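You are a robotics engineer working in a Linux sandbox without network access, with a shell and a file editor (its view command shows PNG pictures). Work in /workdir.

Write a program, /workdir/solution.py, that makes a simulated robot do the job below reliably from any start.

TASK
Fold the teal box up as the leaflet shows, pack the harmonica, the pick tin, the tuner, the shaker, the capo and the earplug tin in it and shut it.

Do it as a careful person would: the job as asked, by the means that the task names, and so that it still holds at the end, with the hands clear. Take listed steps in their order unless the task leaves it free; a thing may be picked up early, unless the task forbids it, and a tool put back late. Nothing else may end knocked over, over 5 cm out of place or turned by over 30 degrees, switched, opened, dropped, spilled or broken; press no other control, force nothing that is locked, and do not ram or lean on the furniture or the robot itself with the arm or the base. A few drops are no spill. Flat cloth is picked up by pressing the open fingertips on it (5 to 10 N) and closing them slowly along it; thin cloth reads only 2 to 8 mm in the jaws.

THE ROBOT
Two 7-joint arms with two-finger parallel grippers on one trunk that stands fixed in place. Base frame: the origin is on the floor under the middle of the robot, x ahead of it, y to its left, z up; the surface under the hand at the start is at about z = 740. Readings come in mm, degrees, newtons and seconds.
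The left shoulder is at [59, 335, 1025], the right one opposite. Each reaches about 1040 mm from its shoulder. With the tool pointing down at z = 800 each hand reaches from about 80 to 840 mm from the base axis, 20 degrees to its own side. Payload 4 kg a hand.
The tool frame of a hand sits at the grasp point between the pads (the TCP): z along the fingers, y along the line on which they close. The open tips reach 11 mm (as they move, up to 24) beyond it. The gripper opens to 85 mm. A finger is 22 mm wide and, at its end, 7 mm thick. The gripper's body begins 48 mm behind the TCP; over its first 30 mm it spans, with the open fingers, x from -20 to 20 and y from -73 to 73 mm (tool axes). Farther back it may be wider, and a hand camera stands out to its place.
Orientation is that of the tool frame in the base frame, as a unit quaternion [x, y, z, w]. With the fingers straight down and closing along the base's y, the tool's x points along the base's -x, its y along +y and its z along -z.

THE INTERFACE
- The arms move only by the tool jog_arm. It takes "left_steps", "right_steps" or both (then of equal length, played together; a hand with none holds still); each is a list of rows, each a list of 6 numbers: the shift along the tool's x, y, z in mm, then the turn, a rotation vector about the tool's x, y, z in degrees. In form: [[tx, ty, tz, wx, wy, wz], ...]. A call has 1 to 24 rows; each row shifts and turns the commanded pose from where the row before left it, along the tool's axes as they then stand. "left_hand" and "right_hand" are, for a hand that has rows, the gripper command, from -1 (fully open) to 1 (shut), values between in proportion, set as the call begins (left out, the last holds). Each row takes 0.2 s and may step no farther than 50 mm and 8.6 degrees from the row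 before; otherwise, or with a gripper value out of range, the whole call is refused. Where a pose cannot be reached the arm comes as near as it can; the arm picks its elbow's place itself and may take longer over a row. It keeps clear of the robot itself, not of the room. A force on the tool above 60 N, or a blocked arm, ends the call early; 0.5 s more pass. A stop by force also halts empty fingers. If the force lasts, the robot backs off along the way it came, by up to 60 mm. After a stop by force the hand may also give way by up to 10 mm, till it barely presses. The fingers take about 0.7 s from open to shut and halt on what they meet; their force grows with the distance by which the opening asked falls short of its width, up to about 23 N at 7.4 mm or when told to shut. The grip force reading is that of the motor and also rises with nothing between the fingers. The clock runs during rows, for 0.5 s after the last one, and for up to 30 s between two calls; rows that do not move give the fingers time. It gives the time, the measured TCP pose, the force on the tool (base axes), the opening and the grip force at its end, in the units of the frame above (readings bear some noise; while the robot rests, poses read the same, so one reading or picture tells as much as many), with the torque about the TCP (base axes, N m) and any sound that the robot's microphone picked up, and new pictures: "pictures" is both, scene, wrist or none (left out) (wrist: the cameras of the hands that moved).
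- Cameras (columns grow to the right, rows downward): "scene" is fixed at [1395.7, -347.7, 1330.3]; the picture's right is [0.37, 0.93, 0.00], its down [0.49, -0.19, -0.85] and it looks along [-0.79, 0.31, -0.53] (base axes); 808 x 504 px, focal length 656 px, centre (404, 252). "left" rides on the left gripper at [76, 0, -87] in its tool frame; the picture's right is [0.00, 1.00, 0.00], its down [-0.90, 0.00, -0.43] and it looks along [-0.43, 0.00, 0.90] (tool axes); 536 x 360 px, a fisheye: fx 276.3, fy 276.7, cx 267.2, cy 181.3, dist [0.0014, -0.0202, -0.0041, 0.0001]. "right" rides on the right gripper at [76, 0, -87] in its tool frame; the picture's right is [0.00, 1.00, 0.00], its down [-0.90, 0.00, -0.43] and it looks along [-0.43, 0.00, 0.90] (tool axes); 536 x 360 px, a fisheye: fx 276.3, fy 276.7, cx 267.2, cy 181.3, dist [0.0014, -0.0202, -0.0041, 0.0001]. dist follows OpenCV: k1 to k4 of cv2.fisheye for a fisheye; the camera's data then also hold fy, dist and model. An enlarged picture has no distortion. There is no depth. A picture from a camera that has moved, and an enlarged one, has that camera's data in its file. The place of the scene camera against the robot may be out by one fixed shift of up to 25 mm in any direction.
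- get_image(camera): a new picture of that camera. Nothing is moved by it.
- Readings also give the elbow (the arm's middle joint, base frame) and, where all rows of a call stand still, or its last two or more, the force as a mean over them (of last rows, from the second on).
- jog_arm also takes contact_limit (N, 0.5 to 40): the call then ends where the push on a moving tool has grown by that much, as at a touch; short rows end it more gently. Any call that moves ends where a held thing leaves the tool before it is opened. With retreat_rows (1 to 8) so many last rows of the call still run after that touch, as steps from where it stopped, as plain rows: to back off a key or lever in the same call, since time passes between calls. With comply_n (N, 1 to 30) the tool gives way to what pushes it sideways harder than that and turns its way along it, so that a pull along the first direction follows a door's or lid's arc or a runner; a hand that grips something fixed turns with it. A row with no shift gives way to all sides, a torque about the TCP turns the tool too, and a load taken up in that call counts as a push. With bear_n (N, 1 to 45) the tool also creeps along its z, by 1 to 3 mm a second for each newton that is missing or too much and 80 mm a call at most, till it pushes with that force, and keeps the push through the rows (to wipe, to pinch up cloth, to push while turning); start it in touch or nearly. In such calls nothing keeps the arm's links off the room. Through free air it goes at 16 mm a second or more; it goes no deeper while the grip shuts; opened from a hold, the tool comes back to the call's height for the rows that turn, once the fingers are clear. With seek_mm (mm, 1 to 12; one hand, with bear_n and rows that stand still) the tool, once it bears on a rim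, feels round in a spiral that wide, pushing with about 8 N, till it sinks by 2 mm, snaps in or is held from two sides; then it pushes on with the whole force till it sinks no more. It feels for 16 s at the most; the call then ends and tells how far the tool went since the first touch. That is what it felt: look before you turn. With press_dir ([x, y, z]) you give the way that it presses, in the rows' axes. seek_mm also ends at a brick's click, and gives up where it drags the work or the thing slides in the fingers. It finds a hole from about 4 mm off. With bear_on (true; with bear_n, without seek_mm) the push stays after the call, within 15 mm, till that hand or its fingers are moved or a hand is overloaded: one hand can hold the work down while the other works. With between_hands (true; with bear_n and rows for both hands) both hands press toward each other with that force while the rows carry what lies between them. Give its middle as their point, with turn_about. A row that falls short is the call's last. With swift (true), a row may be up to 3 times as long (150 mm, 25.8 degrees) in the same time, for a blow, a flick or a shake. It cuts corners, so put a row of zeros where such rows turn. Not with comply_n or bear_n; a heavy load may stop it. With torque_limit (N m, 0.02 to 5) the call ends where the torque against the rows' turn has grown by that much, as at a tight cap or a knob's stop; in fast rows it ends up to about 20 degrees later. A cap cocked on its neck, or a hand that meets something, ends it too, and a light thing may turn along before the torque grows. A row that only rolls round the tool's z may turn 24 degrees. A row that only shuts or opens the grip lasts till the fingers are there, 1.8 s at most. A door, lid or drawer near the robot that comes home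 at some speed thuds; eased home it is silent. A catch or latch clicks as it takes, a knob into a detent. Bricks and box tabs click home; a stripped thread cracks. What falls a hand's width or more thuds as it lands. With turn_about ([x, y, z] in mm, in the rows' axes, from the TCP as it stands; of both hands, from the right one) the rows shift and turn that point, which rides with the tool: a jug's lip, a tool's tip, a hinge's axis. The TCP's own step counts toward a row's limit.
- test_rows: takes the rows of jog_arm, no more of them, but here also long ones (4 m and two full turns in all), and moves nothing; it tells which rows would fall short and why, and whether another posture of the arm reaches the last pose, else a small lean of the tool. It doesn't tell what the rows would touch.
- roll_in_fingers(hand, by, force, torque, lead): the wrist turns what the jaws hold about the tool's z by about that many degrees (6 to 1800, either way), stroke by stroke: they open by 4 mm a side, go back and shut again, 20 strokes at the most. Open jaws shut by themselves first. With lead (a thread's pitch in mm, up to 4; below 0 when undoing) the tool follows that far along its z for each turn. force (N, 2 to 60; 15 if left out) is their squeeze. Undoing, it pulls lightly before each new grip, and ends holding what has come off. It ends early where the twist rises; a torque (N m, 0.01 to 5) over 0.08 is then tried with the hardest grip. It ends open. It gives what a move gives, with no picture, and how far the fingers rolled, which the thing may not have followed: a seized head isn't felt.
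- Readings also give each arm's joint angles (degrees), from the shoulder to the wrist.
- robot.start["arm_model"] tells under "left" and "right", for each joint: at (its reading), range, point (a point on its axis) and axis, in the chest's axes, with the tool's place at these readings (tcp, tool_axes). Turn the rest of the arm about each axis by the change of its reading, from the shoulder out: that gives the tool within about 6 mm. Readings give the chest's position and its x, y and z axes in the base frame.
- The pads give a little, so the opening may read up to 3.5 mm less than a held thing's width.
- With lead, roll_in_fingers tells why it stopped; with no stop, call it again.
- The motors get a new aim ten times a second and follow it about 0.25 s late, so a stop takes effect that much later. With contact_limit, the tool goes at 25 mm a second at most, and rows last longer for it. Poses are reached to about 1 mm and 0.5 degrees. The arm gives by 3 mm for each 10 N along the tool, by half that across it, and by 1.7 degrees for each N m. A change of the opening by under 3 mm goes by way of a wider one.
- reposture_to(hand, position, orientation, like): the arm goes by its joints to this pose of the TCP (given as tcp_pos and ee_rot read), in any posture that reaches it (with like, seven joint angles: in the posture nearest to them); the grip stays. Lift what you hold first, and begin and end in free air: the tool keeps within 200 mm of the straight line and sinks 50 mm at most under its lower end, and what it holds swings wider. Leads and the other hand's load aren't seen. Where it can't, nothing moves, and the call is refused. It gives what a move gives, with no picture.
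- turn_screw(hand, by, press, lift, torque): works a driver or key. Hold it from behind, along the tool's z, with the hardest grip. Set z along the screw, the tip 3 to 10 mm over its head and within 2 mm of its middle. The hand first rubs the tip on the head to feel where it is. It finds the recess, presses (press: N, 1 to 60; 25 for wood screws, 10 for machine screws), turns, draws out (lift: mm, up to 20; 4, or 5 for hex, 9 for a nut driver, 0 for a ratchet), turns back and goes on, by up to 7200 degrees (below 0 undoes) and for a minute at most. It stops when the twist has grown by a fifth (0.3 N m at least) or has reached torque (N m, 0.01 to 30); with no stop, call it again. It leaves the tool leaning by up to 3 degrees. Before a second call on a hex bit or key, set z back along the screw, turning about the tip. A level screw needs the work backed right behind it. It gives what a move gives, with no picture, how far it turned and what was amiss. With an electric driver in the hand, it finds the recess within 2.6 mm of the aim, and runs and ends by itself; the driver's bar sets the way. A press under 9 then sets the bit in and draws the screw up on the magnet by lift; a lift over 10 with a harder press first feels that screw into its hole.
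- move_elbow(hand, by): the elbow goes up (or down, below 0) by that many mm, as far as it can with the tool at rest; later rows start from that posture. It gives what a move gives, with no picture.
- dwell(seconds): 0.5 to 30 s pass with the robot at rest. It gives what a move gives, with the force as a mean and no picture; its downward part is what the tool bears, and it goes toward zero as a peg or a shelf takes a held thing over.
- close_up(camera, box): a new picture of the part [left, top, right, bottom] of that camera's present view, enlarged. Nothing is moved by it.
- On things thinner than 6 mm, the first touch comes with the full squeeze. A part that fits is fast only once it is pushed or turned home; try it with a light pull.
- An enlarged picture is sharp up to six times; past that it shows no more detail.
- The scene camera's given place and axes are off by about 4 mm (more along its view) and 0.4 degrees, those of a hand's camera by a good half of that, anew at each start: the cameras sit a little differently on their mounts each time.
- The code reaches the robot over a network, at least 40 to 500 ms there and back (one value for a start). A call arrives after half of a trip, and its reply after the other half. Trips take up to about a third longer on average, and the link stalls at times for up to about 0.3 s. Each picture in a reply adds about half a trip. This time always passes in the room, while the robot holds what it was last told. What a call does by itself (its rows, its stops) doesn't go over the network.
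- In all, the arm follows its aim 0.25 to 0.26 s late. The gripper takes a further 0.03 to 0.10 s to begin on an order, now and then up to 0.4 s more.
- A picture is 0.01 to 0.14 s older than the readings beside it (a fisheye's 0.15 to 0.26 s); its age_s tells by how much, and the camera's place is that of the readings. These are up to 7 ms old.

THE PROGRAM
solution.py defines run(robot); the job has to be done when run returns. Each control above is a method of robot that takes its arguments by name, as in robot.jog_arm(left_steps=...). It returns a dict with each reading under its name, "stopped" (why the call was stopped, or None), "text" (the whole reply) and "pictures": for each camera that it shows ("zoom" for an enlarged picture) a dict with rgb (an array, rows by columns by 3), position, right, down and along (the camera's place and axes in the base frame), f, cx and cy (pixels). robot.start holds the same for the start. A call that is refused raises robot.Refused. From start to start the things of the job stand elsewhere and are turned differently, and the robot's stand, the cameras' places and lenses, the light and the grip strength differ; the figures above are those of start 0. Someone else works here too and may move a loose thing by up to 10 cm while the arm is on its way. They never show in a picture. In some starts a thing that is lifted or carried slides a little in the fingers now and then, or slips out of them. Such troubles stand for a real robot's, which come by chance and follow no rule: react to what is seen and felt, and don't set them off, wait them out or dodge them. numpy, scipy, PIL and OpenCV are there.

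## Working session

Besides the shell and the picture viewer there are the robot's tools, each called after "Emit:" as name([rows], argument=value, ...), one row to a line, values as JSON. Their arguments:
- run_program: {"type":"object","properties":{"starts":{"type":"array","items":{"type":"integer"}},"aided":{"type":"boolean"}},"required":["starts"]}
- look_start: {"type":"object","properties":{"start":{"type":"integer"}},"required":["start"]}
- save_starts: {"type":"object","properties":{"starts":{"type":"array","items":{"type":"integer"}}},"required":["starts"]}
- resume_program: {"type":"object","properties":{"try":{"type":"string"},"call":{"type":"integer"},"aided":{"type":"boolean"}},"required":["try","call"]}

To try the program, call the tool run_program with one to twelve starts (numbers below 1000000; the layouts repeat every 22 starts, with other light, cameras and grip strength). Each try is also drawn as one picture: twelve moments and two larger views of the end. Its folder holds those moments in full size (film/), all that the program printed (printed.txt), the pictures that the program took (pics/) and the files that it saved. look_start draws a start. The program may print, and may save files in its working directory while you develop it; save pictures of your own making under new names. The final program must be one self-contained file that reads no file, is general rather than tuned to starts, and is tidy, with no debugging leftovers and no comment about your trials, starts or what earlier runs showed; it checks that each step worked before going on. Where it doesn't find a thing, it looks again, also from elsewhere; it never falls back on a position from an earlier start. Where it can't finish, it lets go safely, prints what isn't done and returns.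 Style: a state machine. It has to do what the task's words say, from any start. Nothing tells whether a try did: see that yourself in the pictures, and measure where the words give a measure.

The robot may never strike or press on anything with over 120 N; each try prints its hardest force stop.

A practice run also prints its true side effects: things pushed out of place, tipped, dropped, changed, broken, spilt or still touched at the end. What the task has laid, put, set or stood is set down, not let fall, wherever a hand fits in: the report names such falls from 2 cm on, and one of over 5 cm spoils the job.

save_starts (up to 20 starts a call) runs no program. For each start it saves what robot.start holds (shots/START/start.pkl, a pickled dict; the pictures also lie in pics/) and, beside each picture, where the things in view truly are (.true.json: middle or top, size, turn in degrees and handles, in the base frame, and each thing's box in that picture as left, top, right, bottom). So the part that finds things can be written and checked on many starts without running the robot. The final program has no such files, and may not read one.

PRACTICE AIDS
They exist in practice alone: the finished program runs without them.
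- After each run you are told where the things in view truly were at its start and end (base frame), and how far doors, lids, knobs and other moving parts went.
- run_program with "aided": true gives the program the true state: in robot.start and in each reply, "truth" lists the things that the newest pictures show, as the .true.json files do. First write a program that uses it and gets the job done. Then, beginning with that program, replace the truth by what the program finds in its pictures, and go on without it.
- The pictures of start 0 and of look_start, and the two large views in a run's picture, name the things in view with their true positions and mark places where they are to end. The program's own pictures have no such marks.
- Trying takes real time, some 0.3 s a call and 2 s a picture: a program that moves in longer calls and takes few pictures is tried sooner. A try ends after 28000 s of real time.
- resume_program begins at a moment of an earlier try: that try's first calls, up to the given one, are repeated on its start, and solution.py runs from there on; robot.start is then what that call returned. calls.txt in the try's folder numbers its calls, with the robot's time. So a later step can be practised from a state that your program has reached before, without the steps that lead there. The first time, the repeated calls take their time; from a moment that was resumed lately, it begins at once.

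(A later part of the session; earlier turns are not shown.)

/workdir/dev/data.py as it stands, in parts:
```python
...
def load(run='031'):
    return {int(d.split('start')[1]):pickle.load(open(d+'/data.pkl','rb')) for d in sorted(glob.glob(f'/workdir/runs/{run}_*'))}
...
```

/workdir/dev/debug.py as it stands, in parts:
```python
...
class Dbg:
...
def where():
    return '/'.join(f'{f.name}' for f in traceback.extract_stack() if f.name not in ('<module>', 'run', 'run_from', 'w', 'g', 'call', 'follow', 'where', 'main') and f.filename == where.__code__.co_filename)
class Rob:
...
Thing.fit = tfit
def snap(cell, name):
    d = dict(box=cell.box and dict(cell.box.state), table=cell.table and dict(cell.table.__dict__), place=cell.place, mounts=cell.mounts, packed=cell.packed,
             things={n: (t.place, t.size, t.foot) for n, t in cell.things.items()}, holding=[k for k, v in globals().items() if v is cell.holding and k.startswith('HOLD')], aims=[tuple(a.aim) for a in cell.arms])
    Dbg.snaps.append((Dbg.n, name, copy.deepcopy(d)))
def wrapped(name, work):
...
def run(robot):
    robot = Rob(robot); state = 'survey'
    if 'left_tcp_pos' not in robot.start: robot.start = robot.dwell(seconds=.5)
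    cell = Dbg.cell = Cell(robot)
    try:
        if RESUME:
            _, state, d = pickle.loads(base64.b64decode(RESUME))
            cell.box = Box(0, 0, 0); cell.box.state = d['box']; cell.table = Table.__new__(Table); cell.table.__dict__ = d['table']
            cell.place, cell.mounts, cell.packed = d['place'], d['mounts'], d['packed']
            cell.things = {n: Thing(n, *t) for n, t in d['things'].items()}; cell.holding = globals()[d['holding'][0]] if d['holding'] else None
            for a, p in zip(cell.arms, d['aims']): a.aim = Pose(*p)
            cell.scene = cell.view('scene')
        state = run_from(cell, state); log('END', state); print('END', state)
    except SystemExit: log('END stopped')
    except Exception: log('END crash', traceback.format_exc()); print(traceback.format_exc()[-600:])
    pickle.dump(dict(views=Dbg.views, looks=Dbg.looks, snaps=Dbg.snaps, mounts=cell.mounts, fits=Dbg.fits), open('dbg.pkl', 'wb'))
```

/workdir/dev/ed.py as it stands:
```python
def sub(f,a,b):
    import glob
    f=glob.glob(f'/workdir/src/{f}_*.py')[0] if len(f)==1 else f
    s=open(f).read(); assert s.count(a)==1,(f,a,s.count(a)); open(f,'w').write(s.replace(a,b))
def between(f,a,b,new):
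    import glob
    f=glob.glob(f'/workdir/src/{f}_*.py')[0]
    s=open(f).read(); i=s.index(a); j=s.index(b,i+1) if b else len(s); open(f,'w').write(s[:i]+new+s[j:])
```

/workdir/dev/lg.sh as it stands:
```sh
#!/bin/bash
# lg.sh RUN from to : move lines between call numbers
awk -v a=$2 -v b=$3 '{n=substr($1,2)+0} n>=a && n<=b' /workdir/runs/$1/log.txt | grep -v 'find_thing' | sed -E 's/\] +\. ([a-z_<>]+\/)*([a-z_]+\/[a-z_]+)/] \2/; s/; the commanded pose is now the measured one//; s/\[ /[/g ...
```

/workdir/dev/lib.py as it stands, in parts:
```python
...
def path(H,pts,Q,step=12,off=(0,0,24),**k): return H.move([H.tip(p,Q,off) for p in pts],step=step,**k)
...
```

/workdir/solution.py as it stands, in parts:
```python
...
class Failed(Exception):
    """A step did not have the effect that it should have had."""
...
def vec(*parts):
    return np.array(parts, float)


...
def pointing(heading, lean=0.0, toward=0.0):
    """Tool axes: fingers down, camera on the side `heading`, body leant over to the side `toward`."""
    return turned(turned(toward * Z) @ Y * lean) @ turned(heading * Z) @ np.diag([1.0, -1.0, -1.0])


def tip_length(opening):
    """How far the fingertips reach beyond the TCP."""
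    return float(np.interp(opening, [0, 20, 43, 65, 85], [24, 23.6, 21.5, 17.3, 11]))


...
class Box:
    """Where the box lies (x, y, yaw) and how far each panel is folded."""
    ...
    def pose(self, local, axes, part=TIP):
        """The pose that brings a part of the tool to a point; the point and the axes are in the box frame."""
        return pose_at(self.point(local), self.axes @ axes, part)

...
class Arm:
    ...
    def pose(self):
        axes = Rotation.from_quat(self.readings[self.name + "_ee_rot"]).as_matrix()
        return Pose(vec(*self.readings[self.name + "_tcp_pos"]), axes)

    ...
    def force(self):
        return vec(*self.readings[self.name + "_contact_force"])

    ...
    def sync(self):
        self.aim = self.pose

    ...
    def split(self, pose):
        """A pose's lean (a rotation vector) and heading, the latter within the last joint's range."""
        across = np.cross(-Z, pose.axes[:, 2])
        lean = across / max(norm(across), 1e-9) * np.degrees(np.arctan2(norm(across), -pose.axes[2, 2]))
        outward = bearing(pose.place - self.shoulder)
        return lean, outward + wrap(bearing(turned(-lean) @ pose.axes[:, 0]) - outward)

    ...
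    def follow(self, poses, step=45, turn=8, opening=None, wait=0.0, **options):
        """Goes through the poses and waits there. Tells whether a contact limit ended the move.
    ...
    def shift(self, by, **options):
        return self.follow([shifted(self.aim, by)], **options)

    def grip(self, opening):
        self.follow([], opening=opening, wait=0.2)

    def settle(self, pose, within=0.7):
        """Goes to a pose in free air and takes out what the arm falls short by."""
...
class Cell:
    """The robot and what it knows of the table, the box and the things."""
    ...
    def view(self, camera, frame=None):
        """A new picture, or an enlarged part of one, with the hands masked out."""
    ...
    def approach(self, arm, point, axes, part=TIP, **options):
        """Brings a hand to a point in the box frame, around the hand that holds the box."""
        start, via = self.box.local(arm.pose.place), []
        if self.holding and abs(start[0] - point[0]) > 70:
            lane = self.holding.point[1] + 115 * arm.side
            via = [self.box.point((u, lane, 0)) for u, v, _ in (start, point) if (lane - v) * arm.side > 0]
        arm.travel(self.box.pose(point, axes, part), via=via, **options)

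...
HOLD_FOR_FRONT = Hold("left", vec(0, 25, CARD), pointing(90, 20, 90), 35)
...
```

```bash
cd /workdir && cat dev/e9.py dev/e10.py dev/e11.py; grep -v '^$' runs/020_start19/printed.txt | cut -c1-260 | head -40;  grep -v '^$' runs/019_start19/printed.txt | cut -c1-260 | tail -32
```

```text
def rollover(H):
    W=H.W;sn=lambda n:W.snap(n,at=(0,-60,20),r=130)
    def P(v,w,a,g): return H.tip((0,v,w),lean(-90,a)@down(0),(0,g/2,tipz(g)))
    H.go(*P(-150,90,30,46),width=46)
    H.go(*P(-150,32,55,46),fix=True)
    H.move([P(-110,32,55,46),P(-74,35,55,46)],step=8);H.log('up');sn('up')
    for v,w,a,g in [(-74,32,38,43),(-74,28,24,39),(-74,22,10,34),(-74,14,0,28),(-74,13,0,16)]:
        r=H.go(*P(v,w,a,g),width=g,turn=4,step=4,contact_limit=25);H.log(f'a{a}');sn(f'a{a}')
        if r: return
    H.grip(0);H.log('pinch');sn('pinch')
    H.grip(30);H.bby(0,0,90);sn('rel')
def run(robot):
    W=World(robot);L,R=W.L,W.R
    sn=lambda n:W.snap(n,at=(0,-100,20),r=120)
    unhold(L,20);QH=lean(90,20)@down(90);L.to((0,25,40),QH);L.hold((0,25),QH,35)
    Q=down(-90)
    path(R,[(0,-185,8),(0,-150,10),(0,-128,28),(0,-107,30)],Q,step=8)
    path(R,[(0,-125,35),(0,-165,35)],Q,step=12);sn('rel')
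    R.to((0,-165,4),Q);R.to((0,-141,4),Q,fix=True)
    H=R;d=-Y;F=16;r=50
    H.bby(0,0,-6,step=1,contact_limit=2)
    H.move([(H.p+.3*Z,None)],still=4,bear_n=F,press_dir=list(H.R.T@W.B@-d));H.log('bear');sn('bear')
    a0=0
    for a in (15,35,55):
        t=np.radians(np.linspace(a0,a,7));a0=a
        P=[(H.p+W.B@(r*(np.cos(x)-np.cos(t[0]))*d+r*(np.sin(x)-np.sin(t[0]))*Z),None) for x in t[1:]]
        m=t.mean()
        H.move(P,bear_n=F,press_dir=list(H.R.T@W.B@-(np.cos(m)*d+np.sin(m)*Z)))
    H.log('lifted');H.sync();sn('lift')
    R.bby(0,-38,8,step=10);R.sync();sn('rel')
    rollover(R)
def run(robot):
    W=World(robot);L,H=W.L,W.R
    sn=lambda n:W.snap(n,at=(0,-60,20),r=130)
    def P(v,w,a,g): return H.tip((0,v,w),lean(-90,a)@down(0),(0,g/2,tipz(g)))
    for v,w,a,g in [(-77,29,24,39),(-77,26,16,36),(-76,22,8,33),(-74,14,0,28),(-74,13,0,16)]:
        for i in range(3):
            r=H.go(*P(v,w,a,g),width=g,turn=4,step=4,contact_limit=25)
            if not r or 'held' not in r: break
        H.log(f'a{a}');sn(f'a{a}')
        if r: return
    H.grip(0);H.log('pinch');sn('pinch')
    H.grip(30);H.bby(0,0,90);sn('rel')
def bear(H,s,amax=150,L=54):
    def at(a,w=22,r=L-14,gap=0):
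        c,n=cs(a);o=11*abs(c)+11*abs(n)*(a>20)*.8+1.5+gap;o=min(o,14+gap)
        return H.tip((s*(97-r*n+o*c),(68.2+r*c+o*n),w),down(0))
    H.go(*at(0,85,gap=12));H.go(*at(0,gap=12))
    H.move([at(a) for a in np.linspace(0,amax,14)],step=15,still=10);H.log('ear');H.W.snap('emax',at=(s*60,70,20),r=130)
    H.move([at(a) for a in (120,100,80,60)],step=15)
    H.go(*at(55,85));H.W.snap('up',at=(s*60,70,20),r=130)
def flap(H,hinge,d,r,Q,Q2,shift=(0,0,0)):
    W=H.W;sn=lambda n:W.snap(n,at=(*hinge,20),r=130)
    lift(H,hinge,d,r,Q,F=16);sn('lift')
    d=A(*d,0);h=A(*hinge,0)
    H.bby(*(30*d+8*Z),step=10);H.sync()
    path(H,[h+(r+14)*d+7*Z,h+30*d+8*Z,h+10*d+22*Z],Q,step=10)
    h=h+shift
    path(H,[h-8*d+24*Z,h-22*d+18*Z,h-24*d+5*Z],Q2,step=6,still=10);H.log('flat');sn('flat');W.call('dwell',seconds=4)
    path(H,[h-20*d+25*Z,h-0*d+32*Z,h+20*d+32*Z,h+20*d+80*Z],Q2,step=12);sn('rel')
def run(robot):
    W=World(robot);L,R=W.L,W.R
    R.to((0,-67,65),down(-90),width=0,fix=True)
    R.move([],still=8,bear_n=25);R.log('top');print(W.st['text']);W.snap('top',at=(0,-60,20),r=130)
    R.sync();R.bby(0,0,40);unhold(L)
    L.to((130,110,100),down(0))
    QH=lean(-90,15)@down(0);R.to((0,-15,80),QH);R.hold((0,-15),QH,25)
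    bear(L,1);L.to((0,150,100));L.to((-130,150,100));bear(L,-1)
    L.to((-150,190,90));unhold(R,60)
    QH=lean(-90,35)@down(0);R.to((0,175,90),QH);R.hold((0,175),QH,35)
    flap(L,(-91.9,190),(-1,0),38.8,down(0),lean(180,20)@down(0),(0,10,0))
    L.to((-110,290,100),down(-45));L.to((0,300,90),down(-90))
    flap(L,(0,251.6),(0,1),38.4,down(-90),lean(90,20)@down(-90))
    L.to((110,290,100),down(-45));L.to((150,200,90),down(0))
    flap(L,(91.9,195),(1,0),38.8,down(0),down(0),(0,15,0))
a24 r tip [  1.6 -54.7  40.4] dev [1.5 3.5 5.4] F [-0.1  1.4 10. ] w 40.9
#3 a24 [543.0, -53.0, 741.0] -5.0 0 {'wt': 46.0, 'iw': 48.2, 'fw': 91.9, 'rfe': 106.7, 'lfe': 106.4, 'ls': 83.3, 'rs': 83.3, 'lbe': -1.1}
a16 r tip [  1.7 -55.6  41.2] dev [ 1.6  3.2 11.9] F [-4.1 -1.8 21.8] w 38.5
#5 a16 [543.0, -53.0, 741.0] -5.0 0 {'wt': 42.1, 'iw': 57.1, 'fw': 91.7, 'rfe': 105.8, 'lfe': 105.4, 'ls': 84.0, 'rs': 84.1, 'lbe': -1.1}
a8 r tip [  1.6 -54.5  40.3] dev [ 1.4  4.5 17.5] F [-5.4 -1.3 28.6] w 36.7
#7 a8 [543.0, -53.0, 741.0] -5.0 0 {'wt': 34.3, 'iw': 74.1, 'fw': 91.2, 'rfe': 102.7, 'lfe': 102.3, 'ls': 85.2, 'rs': 85.3, 'lbe': -1.1}
  [8] stopped in row 3 (right hand): the held thing left the tool; the commanded pose is now the measured one
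a0 r tip [  0.8 -59.5  14.9] dev [0.7 0.4 2. ] F [1.  0.8 3.6] w 28.4
#10 a0 [543.0, -53.0, 741.0] -5.0 0 {'iw': 72.2, 'wt': 78.8, 'fw': 89.1, 'rfe': 90.8, 'lfe': 90.8, 'ls': 88.2, 'rs': 88.2, 'lbe': -1.1}
a0 r tip [  0.8 -65.3  14.8] dev [0.7 0.6 2.1] F [1.1 0.7 1.4] w 17.1
#12 a0 [543.0, -53.0, 741.0] -5.0 0 {'wt': 78.6, 'iw': 89.0, 'fw': 88.7, 'rfe': 89.6, 'lfe': 89.6, 'ls': 88.4, 'rs': 88.4, 'lbe': -1.1}
pinch r tip [  0.6 -68.8  14.9] dev [ 0.5 -2.7  2.2] F [ 1.4 -4.2  5.9] w 9.0
#14 pinch [543.0, -53.0, 741.0] -5.0 0 {'wt': 70.6, 'iw': 109.5, 'fw': 90.0, 'rfe': 89.6, 'lfe': 89.6, 'ls': 88.4, 'rs': 88.4, 'lbe': -1.1}
#17 rel [543.0, -53.0, 741.0] -5.0 0 {'wt': 70.7, 'iw': 108.0, 'fw': 89.8, 'ls': 88.4, 'rs': 88.4, 'lbe': -1.1, 'rbe': -1.1, 'rfe': 89.6}
hold l tip [-1.1 25.   5.9] dev [0. 0. 0.] F [-2.9  0.2 35.8] w 0.1
#10 rel [542.0, -54.0, 741.0] -5.0 0 {'iw': 31.9, 'wt': 36.7, 'fw': 4.8, 'ls': 78.6, 'rs': 78.6, 'rfe': 71.3, 'lbe': -1.1}
bear r tip [  -0.4 -134.     0.2] dev [ 0.7  8.4 -0.3] F [ -1.4 -13.2   2.2] w 0.0
#16 bear [542.0, -54.0, 741.0] -5.0 0 {'iw': 36.4, 'wt': 56.6, 'fw': 4.5, 'rfe': 71.3, 'lfe': 70.9, 'ls': 78.6, 'rs': 78.6}
lifted r tip [  0.5 -92.7  34.1] dev [ 1.4 28.1 -7.4] F [ 0.5 -3.9  1.6] w 0.0
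#20 lift [543.0, -53.0, 741.0] -5.0 0 {'wt': 34.1, 'iw': 30.9, 'fw': 78.2, 'rfe': 86.3, 'lfe': 86.6, 'ls': 71.4, 'rs': 71.8}
#22 rel [543.0, -53.0, 741.0] -5.0 0 {'iw': 30.9, 'wt': 34.1, 'fw': 36.8, 'lfe': 70.8, 'rfe': 71.3, 'ls': 71.4, 'rs': 71.8}
up r tip [  1.3 -61.6  52.7] dev [ 1.2 -3.3  0.7] F [ 0.2 -4.7  3.6] w 46.6
#27 up [543.0, -53.0, 741.0] -5.0 0 {'wt': 33.1, 'iw': 30.3, 'fw': 81.7, 'rfe': 91.9, 'lfe': 92.1, 'ls': 69.9, 'rs': 70.2}
a38 r tip [  1.1 -54.7  45.8] dev [1.1 0.7 2.4] F [-0.9 -0.8  4.8] w 43.3
#29 a38 [543.0, -53.0, 741.0] -5.0 0 {'wt': 38.2, 'iw': 37.2, 'fw': 91.1, 'rfe': 108.7, 'lfe': 109.0, 'ls': 75.6, 'rs': 75.8}
  [30] stopped in row 4 (right hand): the held thing left the tool; the commanded pose is now the measured one
a24 r tip [  1.3 -52.6  44.3] dev [0. 0. 0.] F [-0.8 -2.   3.7] w 40.6
#31 a24 [543.0, -53.0, 741.0] -5.0 0 {'wt': 42.1, 'iw': 40.2, 'fw': 92.9, 'rfe': 109.8, 'lfe': 110.2, 'ls': 79.9, 'rs': 80.0}
```

```bash
cd /workdir && sed -n '62,70p;200,208p' runs/033_start19/calls.txt | cut -c1-200; tail -2 runs/033_start19/calls.txt | cut -c1-200; cat dev/data.py; ls runs/033_start19 runs/033_start19/film | head -40
```

```text
62 118.9 s close_up
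63 119.2 s get_image
64 119.4 s get_image
65 119.6 s get_image
66 121.7 s jog_arm
67 124.0 s jog_arm
68 125.0 s jog_arm
69 126.8 s jog_arm
70 127.0 s close_up
200 334.3 s jog_arm
201 336.1 s jog_arm
202 337.6 s jog_arm
203 338.6 s jog_arm
204 338.7 s close_up
205 339.1 s get_image
206 339.3 s get_image
207 343.4 s jog_arm
208 343.5 s close_up
240 373.9 s jog_arm
241 375.8 s jog_arm
import pickle,glob,cv2,numpy as np
def load(run='031'):
    return {int(d.split('start')[1]):pickle.load(open(d+'/data.pkl','rb')) for d in sorted(glob.glob(f'/workdir/runs/{run}_*'))}
def mont(ims,c,path='/workdir/pics/m.png',k=1):
    ims=[cv2.resize(i,None,fx=k,fy=k,interpolation=cv2.INTER_AREA) for i in ims]
    h=max(i.shape[0] for i in ims);w=max(i.shape[1] for i in ims)
    ims=[cv2.copyMakeBorder(i,0,h-i.shape[0],0,w-i.shape[1],0) for i in ims]
    while len(ims)%c: ims.append(ims[0]*0)
    cv2.imwrite(path,np.vstack([np.hstack(ims[i:i+c]) for i in range(0,len(ims),c)])[:,:,::-1])
runs/033_start19:
calls.txt
dbg.pkl
film
film.png
log.txt
pics
printed.txt
solution.py

runs/033_start19/film:
00_0s.png
01_27s.png
02_62s.png
03_81s.png
04_106s.png
05_120s.png
06_149s.png
07_179s.png
08_223s.png
09_262s.png
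10_326s.png
11_376s.png
```

```bash
cd /workdir && cat > dev/build.py <<'EOF'
"""python dev/build.py [final] [override] [stop=STATE] [maxfail=N] [exp=FILE] [probe=f1,f2] [resume=RUNDIR:STATE[:k] | resume=RUNDIR:CALL] [at=CALL]"""
import sys,glob,pickle,base64
A=dict((a.split('=')+[1])[:2] for a in sys.argv[1:])
s='\n\n'.join(open(f).read() for f in sorted(glob.glob('/workdir/src/*.py')))
if 'final' not in A:
    res=None
    if 'resume' in A:
        d,st,*k=A['resume'].split(':')
        sn=[x for x in pickle.load(open(f'/workdir/runs/{d}/dbg.pkl','rb'))['snaps'] if (x[1]==st and len(x)==3) or str(x[0])==st][int(k[0]) if k else 0][:3]
        if 'at' in A: sn=(int(A['at']),)+sn[1:]
        print('resume at call',sn[0],sn[1]);res=base64.b64encode(pickle.dumps(sn))
    s+=f"\nOVERRIDE={'override' in A};PROBE={A.get('probe')!r};STOP={A.get('stop')!r};MAXFAIL={A.get('maxfail',99)};RESUME={res!r}\n"+open('/workdir/dev/debug.py').read()
    if 'exp' in A: s+=open(A['exp']).read()
compile(s,'s','exec');open('/workdir/solution.py','w').write(s);print(len(s.split('\n')),'lines')
EOF
python - <<'EOF'
import sys;sys.path.insert(0,'dev')
from ed import *
D='/workdir/dev/debug.py'
sub(D,"def snap(cell, name):","def snap(cell, name, *extra):")
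sub(D,"Dbg.snaps.append((Dbg.n, name, copy.deepcopy(d)))","""Dbg.snaps.append((Dbg.n, name, copy.deepcopy(d), *extra)); Dbg.state = name
_look = Cell.look
def look(s, *a, **k):
    r = _look(s, *a, **k); snap(s, Dbg.state, 'look'); return r
Cell.look = look
def prep(cell): pass""")
sub(D,"            _, state, d = pickle","            Dbg.n, state, d = pickle")
sub(D,"            cell.scene = cell.view('scene')\n","            cell.scene = cell.view('scene'); Dbg.state = state; prep(cell)\n")
sub(D,"    if 'left_tcp_pos' not in robot.start: robot.start = robot.dwell(seconds=.5)\n","    extra = 'left_tcp_pos' not in robot.start\n    if extra: robot.start = robot.dwell(seconds=.5)\n")
sub(D,"            cell.box = Box(0, 0, 0);","            Dbg.n += extra; cell.box = Box(0, 0, 0);")
sub(D,"return '/'.join(f'{f.name}' for f in traceback.extract_stack() if","return '/'.join(dict.fromkeys(f'{f.name}' for f in traceback.extract_stack() if")
sub(D,"f.filename == where.__code__.co_filename)","f.filename == where.__code__.co_filename))")
EOF
cat > dev/x1.py <<'EOF'
def prep(cell):
    cell.holding = HOLD_FOR_FRONT
    for a in cell.arms: a.sync()
    cell.look()
    for n in ('near side','far side'): cell.box.state[n]=85
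def roll_over(cell, arm):
    def straddle(v, w, lean, opening):
        return (0, v, w), pointing(0, lean, -90), (0, opening / 2, tip_length(opening))
    cell.approach(arm, *straddle(-150, 90, 30, 46), opening=46)
    arm.settle(cell.box.pose(*straddle(-150, 32, 55, 46)), 1.5)
    arm.follow([cell.box.pose(*straddle(v, w, 55, 46)) for v, w in ((-110, 32), (-74, 35))], 8)
    for stage in ((-75, 32, 38, 43), (-77, 29, 24, 39), (-77, 26, 16, 36), (-76, 20, 8, 34), (-74, 4.5, 0, 34), (-74, 4.5, 0, 24)):
        if arm.follow([cell.box.pose(*straddle(*stage))], 4, 4, stage[3], contact_limit=28) or arm.force[2] > 38:
            raise Failed("the front wall jams as it is rolled over")
    arm.grip(0)
    for _ in range(4):
        if arm.opening > 13:
            arm.shift(cell.box.axes @ vec(0, -3, 1), wait=0.6, opening=0)
    thickness = arm.opening
    arm.grip(30)
    arm.shift(70 * Z)
    if not 5 < thickness < 13:
        raise Failed(f"the rolled front wall is {thickness:.0f} mm thick")
EOF
python dev/build.py override "resume=033_start19:front wall" at=206 exp=dev/x1.py probe=roll_over maxfail=0
```

```text
resume at call 206 front wall
1665 lines
```

Emit:
resume_program(try="033_start19", call=206, aided=true)

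```text
start 19: the program ran to its end; ended at 615 s after 193 calls; force stops 0; side effects: none; picture: runs/034_start19/film.png
truly, at the start (base frame, mm): teal box middle [569.0, -30.0, 741.0], turned -14.0 degrees; harmonica middle [315.0, -121.0, 750.0], turned -10.0 degrees; teal box inside top [569.0, -28.0, 743.0], turned -14.0 degrees; pick tin middle [335.0, 191.0, 748.0], turned 82.0 degrees; tuner middle [329.0, 73.0, 751.0], turned -8.0 degrees; shaker middle [753.0, -117.0, 750.0], turned 168.0 degrees; capo middle [846.0, -171.0, 749.0], turned -92.0 degrees; earplug tin middle [778.0, -187.0, 749.0], turned 123.0 degrees; teal box left lid wing middle [507.0, 179.0, 741.0], turned to 0.0 degrees (shut 90.0, open 0.0); leaflet middle [565.0, 384.0, 873.0], turned 0.0 degrees; teal box inner wall middle [533.0, -174.0, 741.0], turned to 0.0 degrees (shut 90.0, open 0.0); teal box wall top middle [540.0, -148.0, 741.0], turned to -0.0 degrees (shut 90.0, open 0.0); teal box left back ear middle [475.0, 91.0, 741.0], turned to 0.0 degrees (shut 90.0, open 0.0); teal box lid middle [613.0, 150.0, 741.0], turned to -0.0 degrees (shut 90.0, open 0.0); teal box front wall middle [546.0, -122.0, 741.0], turned to -0.0 degrees (shut 90.0, open 0.0); teal box lid flap middle [634.0, 233.0, 741.0], turned to 0.0 degrees (shut 90.0, open 0.0)
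truly, at the end (base frame, mm): teal box middle [534.0, -71.0, 741.0], turned -11.0 degrees; harmonica middle [313.0, -119.0, 750.0], turned 120.0 degrees; teal box inside top [534.0, -69.0, 743.0], turned -11.0 degrees; pick tin middle [583.0, -104.0, 751.0], turned 78.0 degrees; tuner middle [329.0, 73.0, 751.0], turned -8.0 degrees; shaker middle [753.0, -117.0, 750.0], turned 168.0 degrees; capo middle [505.0, -98.0, 752.0], turned -9.0 degrees; earplug tin middle [778.0, -187.0, 749.0], turned 123.0 degrees; teal box left side middle [439.0, -52.0, 765.0], turned to 89.1 degrees (shut 90.0, open 0.0); teal box wall top middle [521.0, -138.0, 789.0], turned to 88.1 degrees (shut 90.0, open 0.0); teal box front wall middle [520.0, -141.0, 765.0], turned to 89.4 degrees (shut 90.0, open 0.0); teal box inner wall middle [521.0, -134.0, 766.0], turned to 91.0 degrees (shut 90.0, open 0.0); teal box left back ear middle [478.0, 10.0, 765.0], turned to 89.0 degrees (shut 90.0, open 0.0); teal box right front ear middle [587.0, -151.0, 765.0], turned to 89.6 degrees (shut 90.0, open 0.0); teal box back wall middle [552.0, 23.0, 741.0], turned to 0.0 degrees (shut 90.0, open 0.0); teal box left lid wing middle [480.0, 131.0, 759.0], turned to 91.7 degrees (shut 90.0, open 0.0)
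truly, parts that move: teal box left lid wing turns from 90 (shut) to 0 (open) degrees: 0 at the start, 0 to 160.2 on the way, 91.7 at the end; teal box inner wall turns from 90 (shut) to 0 (open) degrees: 0 at the start, 0 to 110.1 on the way, 91 at the end; teal box wall top turns from 90 (shut) to 0 (open) degrees: -0 at the start, -0 to 96.2 on the way, 88.1 at the end; teal box left back ear turns from 90 (shut) to 0 (open) degrees: 0 at the start, -37.7 to 155.7 on the way, 89 at the end; teal box lid turns from 90 (shut) to 0 (open) degrees: -0 at the start, -0.7 to 0.2 on the way, 0 at the end; teal box front wall turns from 90 (shut) to 0 (open) degrees: -0 at the start, -0.1 to 90.6 on the way, 89.4 at the end; teal box lid flap turns from 90 (shut) to 0 (open) degrees: 0 at the start, 0 to 93.9 on the way, 48.8 at the end; teal box back wall turns from 90 (shut) to 0 (open) degrees: -0 at the start, -0.2 to 0.6 on the way, 0 at the end
Trying to pack the things: the harmonica met something on its way down.
```

```bash
cd /workdir && dev/lg.sh 034_start19 226 400 | grep -v 'approach/travel\|/settle\|descend\|release' | cut -c1-190
```

```text
[226 359s]     probe v11 fbe=88 ffe=89 fw=87 iw=52 nbe=89 nfe=89 ns=88 wt=84
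[227 361s] front_wall/roll_over R tip [-0.8 -57.3 3.3] F [0.5 0.5 2.9] g 34 
[228 361s]     probe v12 fbe=88 ffe=90 fw=88 iw=52 nbe=89 nfe=90 ns=90 wt=96
[229 363s] front_wall/roll_over R tip [-0.8 -61.2 2.7] F [-0.8 1.6 0.3] g 26 
[230 363s]     probe v13 fbe=88 ffe=90 fw=89 iw=62 nbe=89 nfe=90 ns=90 wt=96
[231 364s] roll_over/grip R tip [-0.7 -64. 3.7] F [-2. -2.8 3.2] g 20 
[232 364s]     probe v14 fbe=88 ffe=90 fw=89 iw=90 nbe=89 nfe=90 ns=88 wt=78
[233 366s] roll_over/shift R tip [-0.9 -69.1 3.9] F [-1.4 -6.1 1.1] g 10 
[234 366s]     probe v15 fbe=88 ffe=90 fw=90 iw=110 nbe=89 nfe=90 ns=88 wt=70
[235 368s] roll_over/grip R tip [-0.5 -69. 3.8] F [0.8 0.1 -0.6] g 30 
[236 368s]     probe v16 fbe=88 ffe=90 fw=90 iw=105 nbe=89 nfe=90 ns=88 wt=74
[237 369s] roll_over/shift R tip [-1. -64.7 75. ] F [-0.1 -0.4 -0.7] g 30 
[238 369s]     probe v17 fbe=88 ffe=90 fw=90 iw=104 nbe=89 nfe=90 ns=88 wt=75
[241 376s] front_wall/press R tip [0.6 -64.8 49.6] F [-6.3 -1.9 24.8] g 0 !! heard: click, click
[242 378s] front_wall/shift R tip [-0.2 -66.5 96.1] F [0.1 0.3 -0.1] g 0 
[245 378s] LOOK front_wall/look/track v18 ['fw'] True q 0.00 0.0s fw=90 wt=90(88) iw=90 ns=89 nfe=90 nbe=90 fs=92(90) ffe=90 fbe=88 x=531 y=-63 yaw=-11
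[245 378s] STATE lid flaps [535. -75.   0.]
[251 392s] hold/press R tip [-0.7 174.8 4. ] F [-1.5 0.7 33.8] g 0 
[254 392s] LOOK lid_flaps/crease/hold/look/track v21 [] True q 0.00 0.0s fw=96(89) wt=88 iw=91 ns=88 nfe=83(90) nbe=89 fs=92(90) ffe=90 fbe=93(88) x=530 y=-66 yaw=-11
[257 399s] lift_edge/trace L tip [-149.2 193. 3.2] F [-0.3 -0.5 0.2] g 0 
[260 403s] lift_edge/shift L tip [-148.5 192.3 -0.1] F [-0.1 -0.9 -0.4] g 0 
[261 404s] lift_edge/press L tip [-141.5 192.2 0.1] F [-12.3 -0.5 5. ] g 0 
[262 406s] lift_edge/press L tip [-138.5 192.8 9.8] F [-12.4 1. -1.6] g 0 
[263 408s] lift_edge/press L tip [-123.3 192.9 31.2] F [-11.1 1.4 7.8] g 0 
[264 409s] lift_edge/shift L tip [-147.5 192.1 37.1] F [0.5 0.5 0. ] g 0 
[265 411s] fold_wing/trace L tip [-104.4 192.5 20.7] F [-3.9 0.1 1.3] g 0 
[266 417s] fold_wing/trace L tip [-66.8 200.8 8.2] F [-2.7 -0.5 6.8] g 0 
[267 419s] fold_wing/trace L tip [-112.7 200.9 85. ] F [0.1 0.2 0. ] g 0 
[270 419s] LOOK lid_flaps/crease/look/track v24 ['nW'] True q 0.00 0.0s fw=90 wt=90 iw=94 ns=90 nfe=83 nbe=91(89) nW=0(92) fs=92 ffe=90 fbe=80(88) x=536 y=-68 yaw=-12
[273 426s] lift_edge/trace L tip [0.2 307.9 2.5] F [0.6 -0.4 -0.5] g 0 
[276 431s] lift_edge/shift L tip [-0.7 307.8 0. ] F [0.4 0.6 -0.1] g 0 
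[277 433s] lift_edge/press L tip [-0.6 300.4 0.5] F [-0.5 14.1 1.6] g 0 
[278 434s] lift_edge/press L tip [-0.6 297.5 12.9] F [-1.1 15.3 0.4] g 0 
[279 436s] lift_edge/press L tip [-0.6 280.9 34.1] F [-5.6 9.6 10.4] g 0 
[280 438s] lift_edge/shift L tip [0.1 302.6 36.9] F [-0.5 0.6 0.5] g 0 
[281 442s] fold_flap/trace L tip [-1.4 260.8 22. ] F [1.2 5.3 -2.8] g 0 
[282 444s] fold_flap/trace L tip [-0.3 290.4 84. ] F [0.3 1.5 -0.4] g 0 
[285 444s] LOOK lid_flaps/crease/look/track v27 ['f'] True q 0.00 0.0s fw=92 wt=90 iw=94 f=0(49) ns=86(89) nfe=84 nbe=89 nW=92 fs=94 ffe=90 fbe=80(88) x=535 y=-72(-69) yaw=-12
[288 451s] lift_edge/trace L tip [149. 192.1 4.2] F [1.2 0.8 -1.1] g 0 
[290 454s] lift_edge/shift L tip [148.3 191.6 -0.2] F [-0. 0.7 -0.4] g 0 
[291 456s] lift_edge/press L tip [139.3 193.2 3.5] F [11.6 0.9 -0.5] g 0 
[292 458s] lift_edge/press L tip [135.3 193.4 16.3] F [12.8 2.4 0. ] g 0 
[293 460s] lift_edge/press L tip [119.7 193.5 34.5] F [7.8 2.6 6.6] g 0 
[294 461s] lift_edge/shift L tip [144.2 191.6 34.1] F [0.5 -0.3 -1. ] g 0 
[295 463s] fold_wing/trace L tip [102.7 193. 22.3] F [3.3 -0.3 -0.1] g 0 
[296 467s] fold_wing/trace L tip [68.3 209.2 7.2] F [-0. -0.3 3.5] g 0 
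[297 469s] fold_wing/trace L tip [111.7 209.5 85.2] F [0.1 0. -0.1] g 0 
[300 469s] LOOK lid_flaps/crease/look/track v30 ['fW'] True q 0.00 0.0s fw=90 wt=90 iw=95 f=49 ns=88 nfe=84 nbe=89 nW=91 fs=92 ffe=93 fbe=91(88) fW=0(96) x=531 y=-69 yaw=-12
[300 469s] STATE pack [535. -75.   0.]
[303 477s] rest/travel L tip [-258.5 266.4 327.7] F [-1. 0.1 -0.3] g 0 
[304 481s] slide/travel R tip [337.9 -30.5 71.5] F [-0.7 0.1 -1. ] g 71 
[305 481s]  fit pack/pick_up/slide/recheck v33 capo [845.5 -171.    87.8] 0.77 err [-0.5  0. ] -0 z [740.0, 759.0] tilt 0
[306 482s] pick_up/slide R tip [338.1 -33.1 44.6] F [0.6 -0.4 -0.2] g 71 
[307 482s]  fit pack/pick_up/slide/recheck v34 capo [845.  -170.5   87.8] 0.78 err [-1.   0.5] -0 z [740.0, 759.0] tilt 0
[308 484s] pick_up/slide R tip [338.2 -31.9 30.7] F [0.3 0.8 -0.4] g 0 
[309 485s] slide/press R tip [335.8 -33.1 23.4] F [1.6 1. 4.7] g 0 
[310 489s] slide/press R tip [300.5 63.9 23.3] F [0.7 -2.2 7.4] g 0 
[311 490s] slide/shift R tip [298.3 65.2 45.4] F [0.8 -0.2 -0.5] g 0 
[312 492s] slide/travel R tip [303.4 67.3 69.1] F [-0. -0.3 -0.4] g 70 
[313 492s]  fit pack/pick_up/slide/recheck v35 capo [831.3 -68.4  87.8] 0.77 err [-0.7 -0.4] -0 z [740.0, 759.0] tilt 0
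[314 494s] pick_up/slide R tip [303.2 64.2 44.3] F [0.9 -0.6 1.3] g 70 
[315 494s]  fit pack/pick_up/slide/recheck v36 capo [830.8 -68.4  88.9] 0.79 err [-1.2 -0.4] 1 z [740.0, 759.0] tilt 0
[316 496s] pick_up/slide R tip [302.9 65.1 30.5] F [0.6 0.2 -0.4] g 0 
[317 497s] slide/press R tip [301.2 64.2 23.4] F [-0.8 -0.9 5. ] g 0 
[318 501s] slide/press R tip [238. 155.2 23.4] F [-0.8 -0.2 6.3] g 0 
[319 502s] slide/shift R tip [236.8 153.9 46.8] F [-0.5 0.4 0.1] g 0 
[320 507s] rest/travel R tip [-129.2 -342. 323.8] F [-0.6 0.4 -0.2] g 0 
[321 511s] slide/travel L tip [243.2 152. 68.1] F [0.4 0.4 -0.2] g 70 
[322 511s]  fit pack/pick_up/slide/recheck v37 capo [788.2  33.7  88.9] 0.79 err [-0.8 -0.3] -0 z [740.0, 759.0] tilt 0
[323 513s] pick_up/slide L tip [242.8 152.1 42.3] F [0. -0.5 0.5] g 70 
[324 513s]  fit pack/pick_up/slide/recheck v38 capo [788.2  33.7  88.9] 0.79 err [-0.8 -0.3] -0 z [740.0, 759.0] tilt 0
[325 514s] pick_up/slide L tip [242.7 152.5 29. ] F [-0.3 -0.1 -0.2] g 0 
[326 516s] slide/press L tip [240.6 152.3 22.6] F [0.2 -0.3 4.5] g 0 
[327 520s] slide/press L tip [190.8 247.9 22.4] F [0. -2. 3.1] g 0 
[328 521s] slide/shift L tip [189.7 251.3 48.2] F [0.6 0. -0.5] g 0 
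[329 523s] slide/travel L tip [191.9 247.7 65.3] F [-0.9 -0.2 0.9] g 70 
[330 523s]  fit pack/pick_up/slide/recheck v39 capo [758.7 138.5  88.9] 0.78 err [-1.3  0.5] 1 z [740.0, 759.0] tilt 0
[331 525s] pick_up/slide L tip [191.1 246.2 40.4] F [0.2 -0.1 -0.6] g 70 
[332 525s]  fit pack/pick_up/slide/recheck v40 capo [759.2 138.5  88.9] 0.80 err [-0.8  0.5] 1 z [740.0, 759.0] tilt 0
[333 526s] pick_up/slide L tip [191.8 246.2 27.1] F [-0.6 -0.3 0.5] g 0 
[334 528s] slide/press L tip [190.1 246.7 20.9] F [0.8 0.1 5.5] g 0 
[335 531s] slide/press L tip [174.7 317.6 20.8] F [1. -2. 5.] g 0 
[336 532s] slide/shift L tip [173.1 320.2 46.4] F [-0.7 0.1 0. ] g 0 
[337 534s] slide/travel L tip [176.4 321.6 65.7] F [-0.1 1. -0.8] g 70 
[338 534s]  fit pack/pick_up/slide/recheck v41 capo [758.2 211.   88.9] 0.78 err [-0.8 -0. ] -0 z [740.0, 759.0] tilt 0
[339 536s] pick_up/slide L tip [175.8 318.5 41.2] F [-0.1 0.2 -0.2] g 70 
[340 536s]  fit pack/pick_up/slide/recheck v42 capo [758.7 211.   88.9] 0.79 err [-0.3 -0. ] -0 z [740.0, 759.0] tilt 0
[341 537s] pick_up/slide L tip [176.6 318.9 26. ] F [0.6 -0.5 -1.1] g 0 
[342 539s] slide/press L tip [175. 319.4 20.8] F [-0.6 0.5 5.2] g 0 
[343 540s] slide/press L tip [165.8 329.3 20.9] F [0.4 -0.5 4.7] g 0 
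[344 541s] slide/shift L tip [163.6 330.1 45.8] F [0. -0.5 -0.2] g 0 
[345 545s] pick_up/travel L tip [154.5 331.4 62.8] F [0. 0. -0.4] g 54 
[346 545s]  fit pack/pick_up/recheck v43 capo [752.2 223.   88.9] 0.78 err [-0.8  1. ] -0 z [740.0, 759.0] tilt 0
[347 547s] pack/pick_up L tip [155.7 330.2 26.4] F [1. 0.4 0.4] g 53 
[348 547s]  fit pack/pick_up/recheck v44 capo [752.2 223.   88.9] 0.76 err [-0.8  1. ] -0 z [740.0, 759.0] tilt 0
[349 548s] pack/pick_up L tip [156.2 331. 2.9] F [0.4 0.1 0. ] g 53 
[350 550s] pick_up/grip L tip [156.4 330.9 3.4] F [0.4 -0.7 0.2] g 30 
[351 551s] pick_up/shift L tip [156.2 330.9 14.5] F [0.3 0.4 -0.3] g 30 
[352 556s] pack/travel L tip [-11.8 -32.4 66.2] F [0.4 -0.4 0. ] g 30 
[355 556s] LOOK pack/look/track v45 [] True q 0.00 0.0s fw=90 wt=91(88) iw=98(91) f=48 ns=90 nfe=84(90) nbe=89 nW=92 fs=91 ffe=87(90) fbe=88 fW=98 x=529 y=-67 yaw=-12
[356 558s] set_down/travel L tip [-10.5 -32. 32.5] F [0.1 1.3 -0.3] g 30 
[357 558s]  fit pack/set_down v48 capo [512.9 -96.1 -12. ] 0.61 err [-1.1 -0.1] 0 z [769.0, 788.0] tilt 0
[358 561s] pack/set_down L tip [-10.1 -32.9 8.8] F [-1.7 2. 5.5] g 30 
[359 562s] set_down/grip L tip [-10.3 -32.7 8.8] F [0.5 0.7 1.3] g 37 
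[360 564s] pack/set_down L tip [-10.8 -31.8 82.5] F [0.1 0.3 0.3] g 37 
[361 565s] set_down/shift L tip [-11.2 -32.1 107.3] F [-0.6 0.2 -0.9] g 70 
[362 565s]  fit pack/set_down/recheck v49 capo [512.7 -98.4 -12. ] 0.74 err [-1.3 -0.4] 0 z [743.0, 762.0] tilt 0
[363 569s] pick_up/travel L tip [-247.3 213.8 63. ] F [0.7 -0.8 0. ] g 58 
[364 569s]  fit pack/pick_up/recheck v50 pick tin [335.  192.   82.1] 0.82 err [0. 1.] 0 z [740.0, 757.0] tilt 0
[365 571s] pack/pick_up L tip [-245.4 212.4 23.6] F [0.8 0.7 -0.7] g 58 
[366 571s]  fit pack/pick_up/recheck v51 pick tin [334.5 192.5  82.1] 0.78 err [-0.5  1.5] 0 z [740.0, 757.0] tilt 0
[367 573s] pack/pick_up L tip [-244.9 213. 2.6] F [0.9 -0.6 -0.4] g 58 
[368 574s] pick_up/grip L tip [-245.2 212.8 2.6] F [0.8 0.6 -0.3] g 34 
[369 575s] pick_up/shift L tip [-244.9 213. 14.6] F [-0.1 -0.8 0.5] g 34 
[370 580s] pack/travel L tip [59.2 -21.6 63.4] F [-0.4 -0.3 -0.4] g 34 
[373 580s] LOOK pack/look/track v52 [] True q 0.00 0.1s fw=90 wt=88 iw=91 f=48 ns=89 nfe=85(90) nbe=90 nW=92 fs=91(90) ffe=86(90) fbe=88 fW=98 x=530 y=-69 yaw=-12
[374 582s] set_down/travel L tip [56.8 -22.5 33. ] F [0.2 0. -0.2] g 34 
[375 582s]  fit pack/set_down v55 pick tin [580.4 -102.8   78.4] 0.59 err [-0.6  1.2] 0 z [770.0, 787.0] tilt 0
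[376 584s] pack/set_down L tip [57.7 -23. 5.6] F [-0.3 -0.2 2.4] g 34 
[377 586s] set_down/grip L tip [57. -22.5 3.7] F [0.1 -0.3 0.2] g 41 
[378 588s] pack/set_down L tip [57.2 -22.4 81.5] F [-0.1 -0.4 1. ] g 41 
[379 589s] set_down/shift L tip [57.4 -22. 105.2] F [-0.5 0.2 0.4] g 70 
[380 589s]  fit pack/set_down/recheck v56 pick tin [583.  -103.9   78. ] 0.77 err [-1.   0.1] 0 z [743.0, 760.0] tilt 0
[381 592s] pick_up/travel L tip [-199.6 -94.4 62.3] F [-0.1 -0.2 -0.3] g 51 
[382 592s]  fit pack/pick_up/recheck v57 harmonica [315.  -120.5  -60. ] 0.34 err [0.  -1.5] 0 z [740.0, 760.0] tilt 0
[383 594s] pack/pick_up L tip [-199.3 -96.1 27.1] F [0. 0. -0.5] g 51 
[384 594s]  fit pack/pick_up/recheck v58 harmonica [314.  -118.5  -60. ] 0.37 err [-1.   0.5] 0 z [740.0, 760.0] tilt 0
[385 595s] pack/pick_up L tip [-201.2 -92.8 3.2] F [-0.5 -0.2 -0.1] g 51 
[386 597s] pick_up/grip L tip [-201.2 -92.9 3.6] F [-0.8 0. -0.3] g 27 
[387 598s] pick_up/shift L tip [-201.1 -93.3 15.7] F [0.5 0.8 -0.8] g 27 
[388 601s] pack/travel L tip [-66. 1.5 66.9] F [0.5 0.5 -0.3] g 27 
[391 601s] LOOK pack/look/track v59 [] True q 0.00 0.1s fw=88(89) wt=88 iw=91 f=48 ns=89 nfe=83(90) nbe=89 nW=92 fs=91 ffe=83(90) fbe=88 fW=98 x=534 y=-71 yaw=-11
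[392 603s] set_down/travel L tip [-70.2 1. 32.1] F [-0.1 0.7 -0.5] g 27 
[393 603s]  fit pack/set_down v62 harmonica [465.8 -56.2  79.5] 0.42 err [-0.2  1.8] 0 z [768.0, 788.0] tilt 0
[394 605s] pack/set_down L tip [-67.8 -0.2 25.2] F [-0.2 0.4 1.2] g 27 
[394 605s] FAILED pack the harmonica met something on its way down
[395 608s] let_go/travel L tip [-209. -87.9 27.2] F [0.2 0.6 -1.1] g 27 
[396 610s]   . let_go L tip [-209.1 -87.9 3.7] F [-0.6 1.2 1.9] g 27 
[397 611s] let_go/grip L tip [-209.3 -87.5 2.6] F [-0.2 -0.5 -0.4] g 37 
[398 613s] let_go/shift L tip [-209.2 -87.9 42.5] F [-0.3 -0.2 0.2] g 37 
[399 614s] let_go/shift L tip [-208.3 -89.5 173.3] F [-0.2 0.1 0.4] g 37 
[399 614s] STATE look again [535. -75.   0.]
[399 614s] END stopped
```

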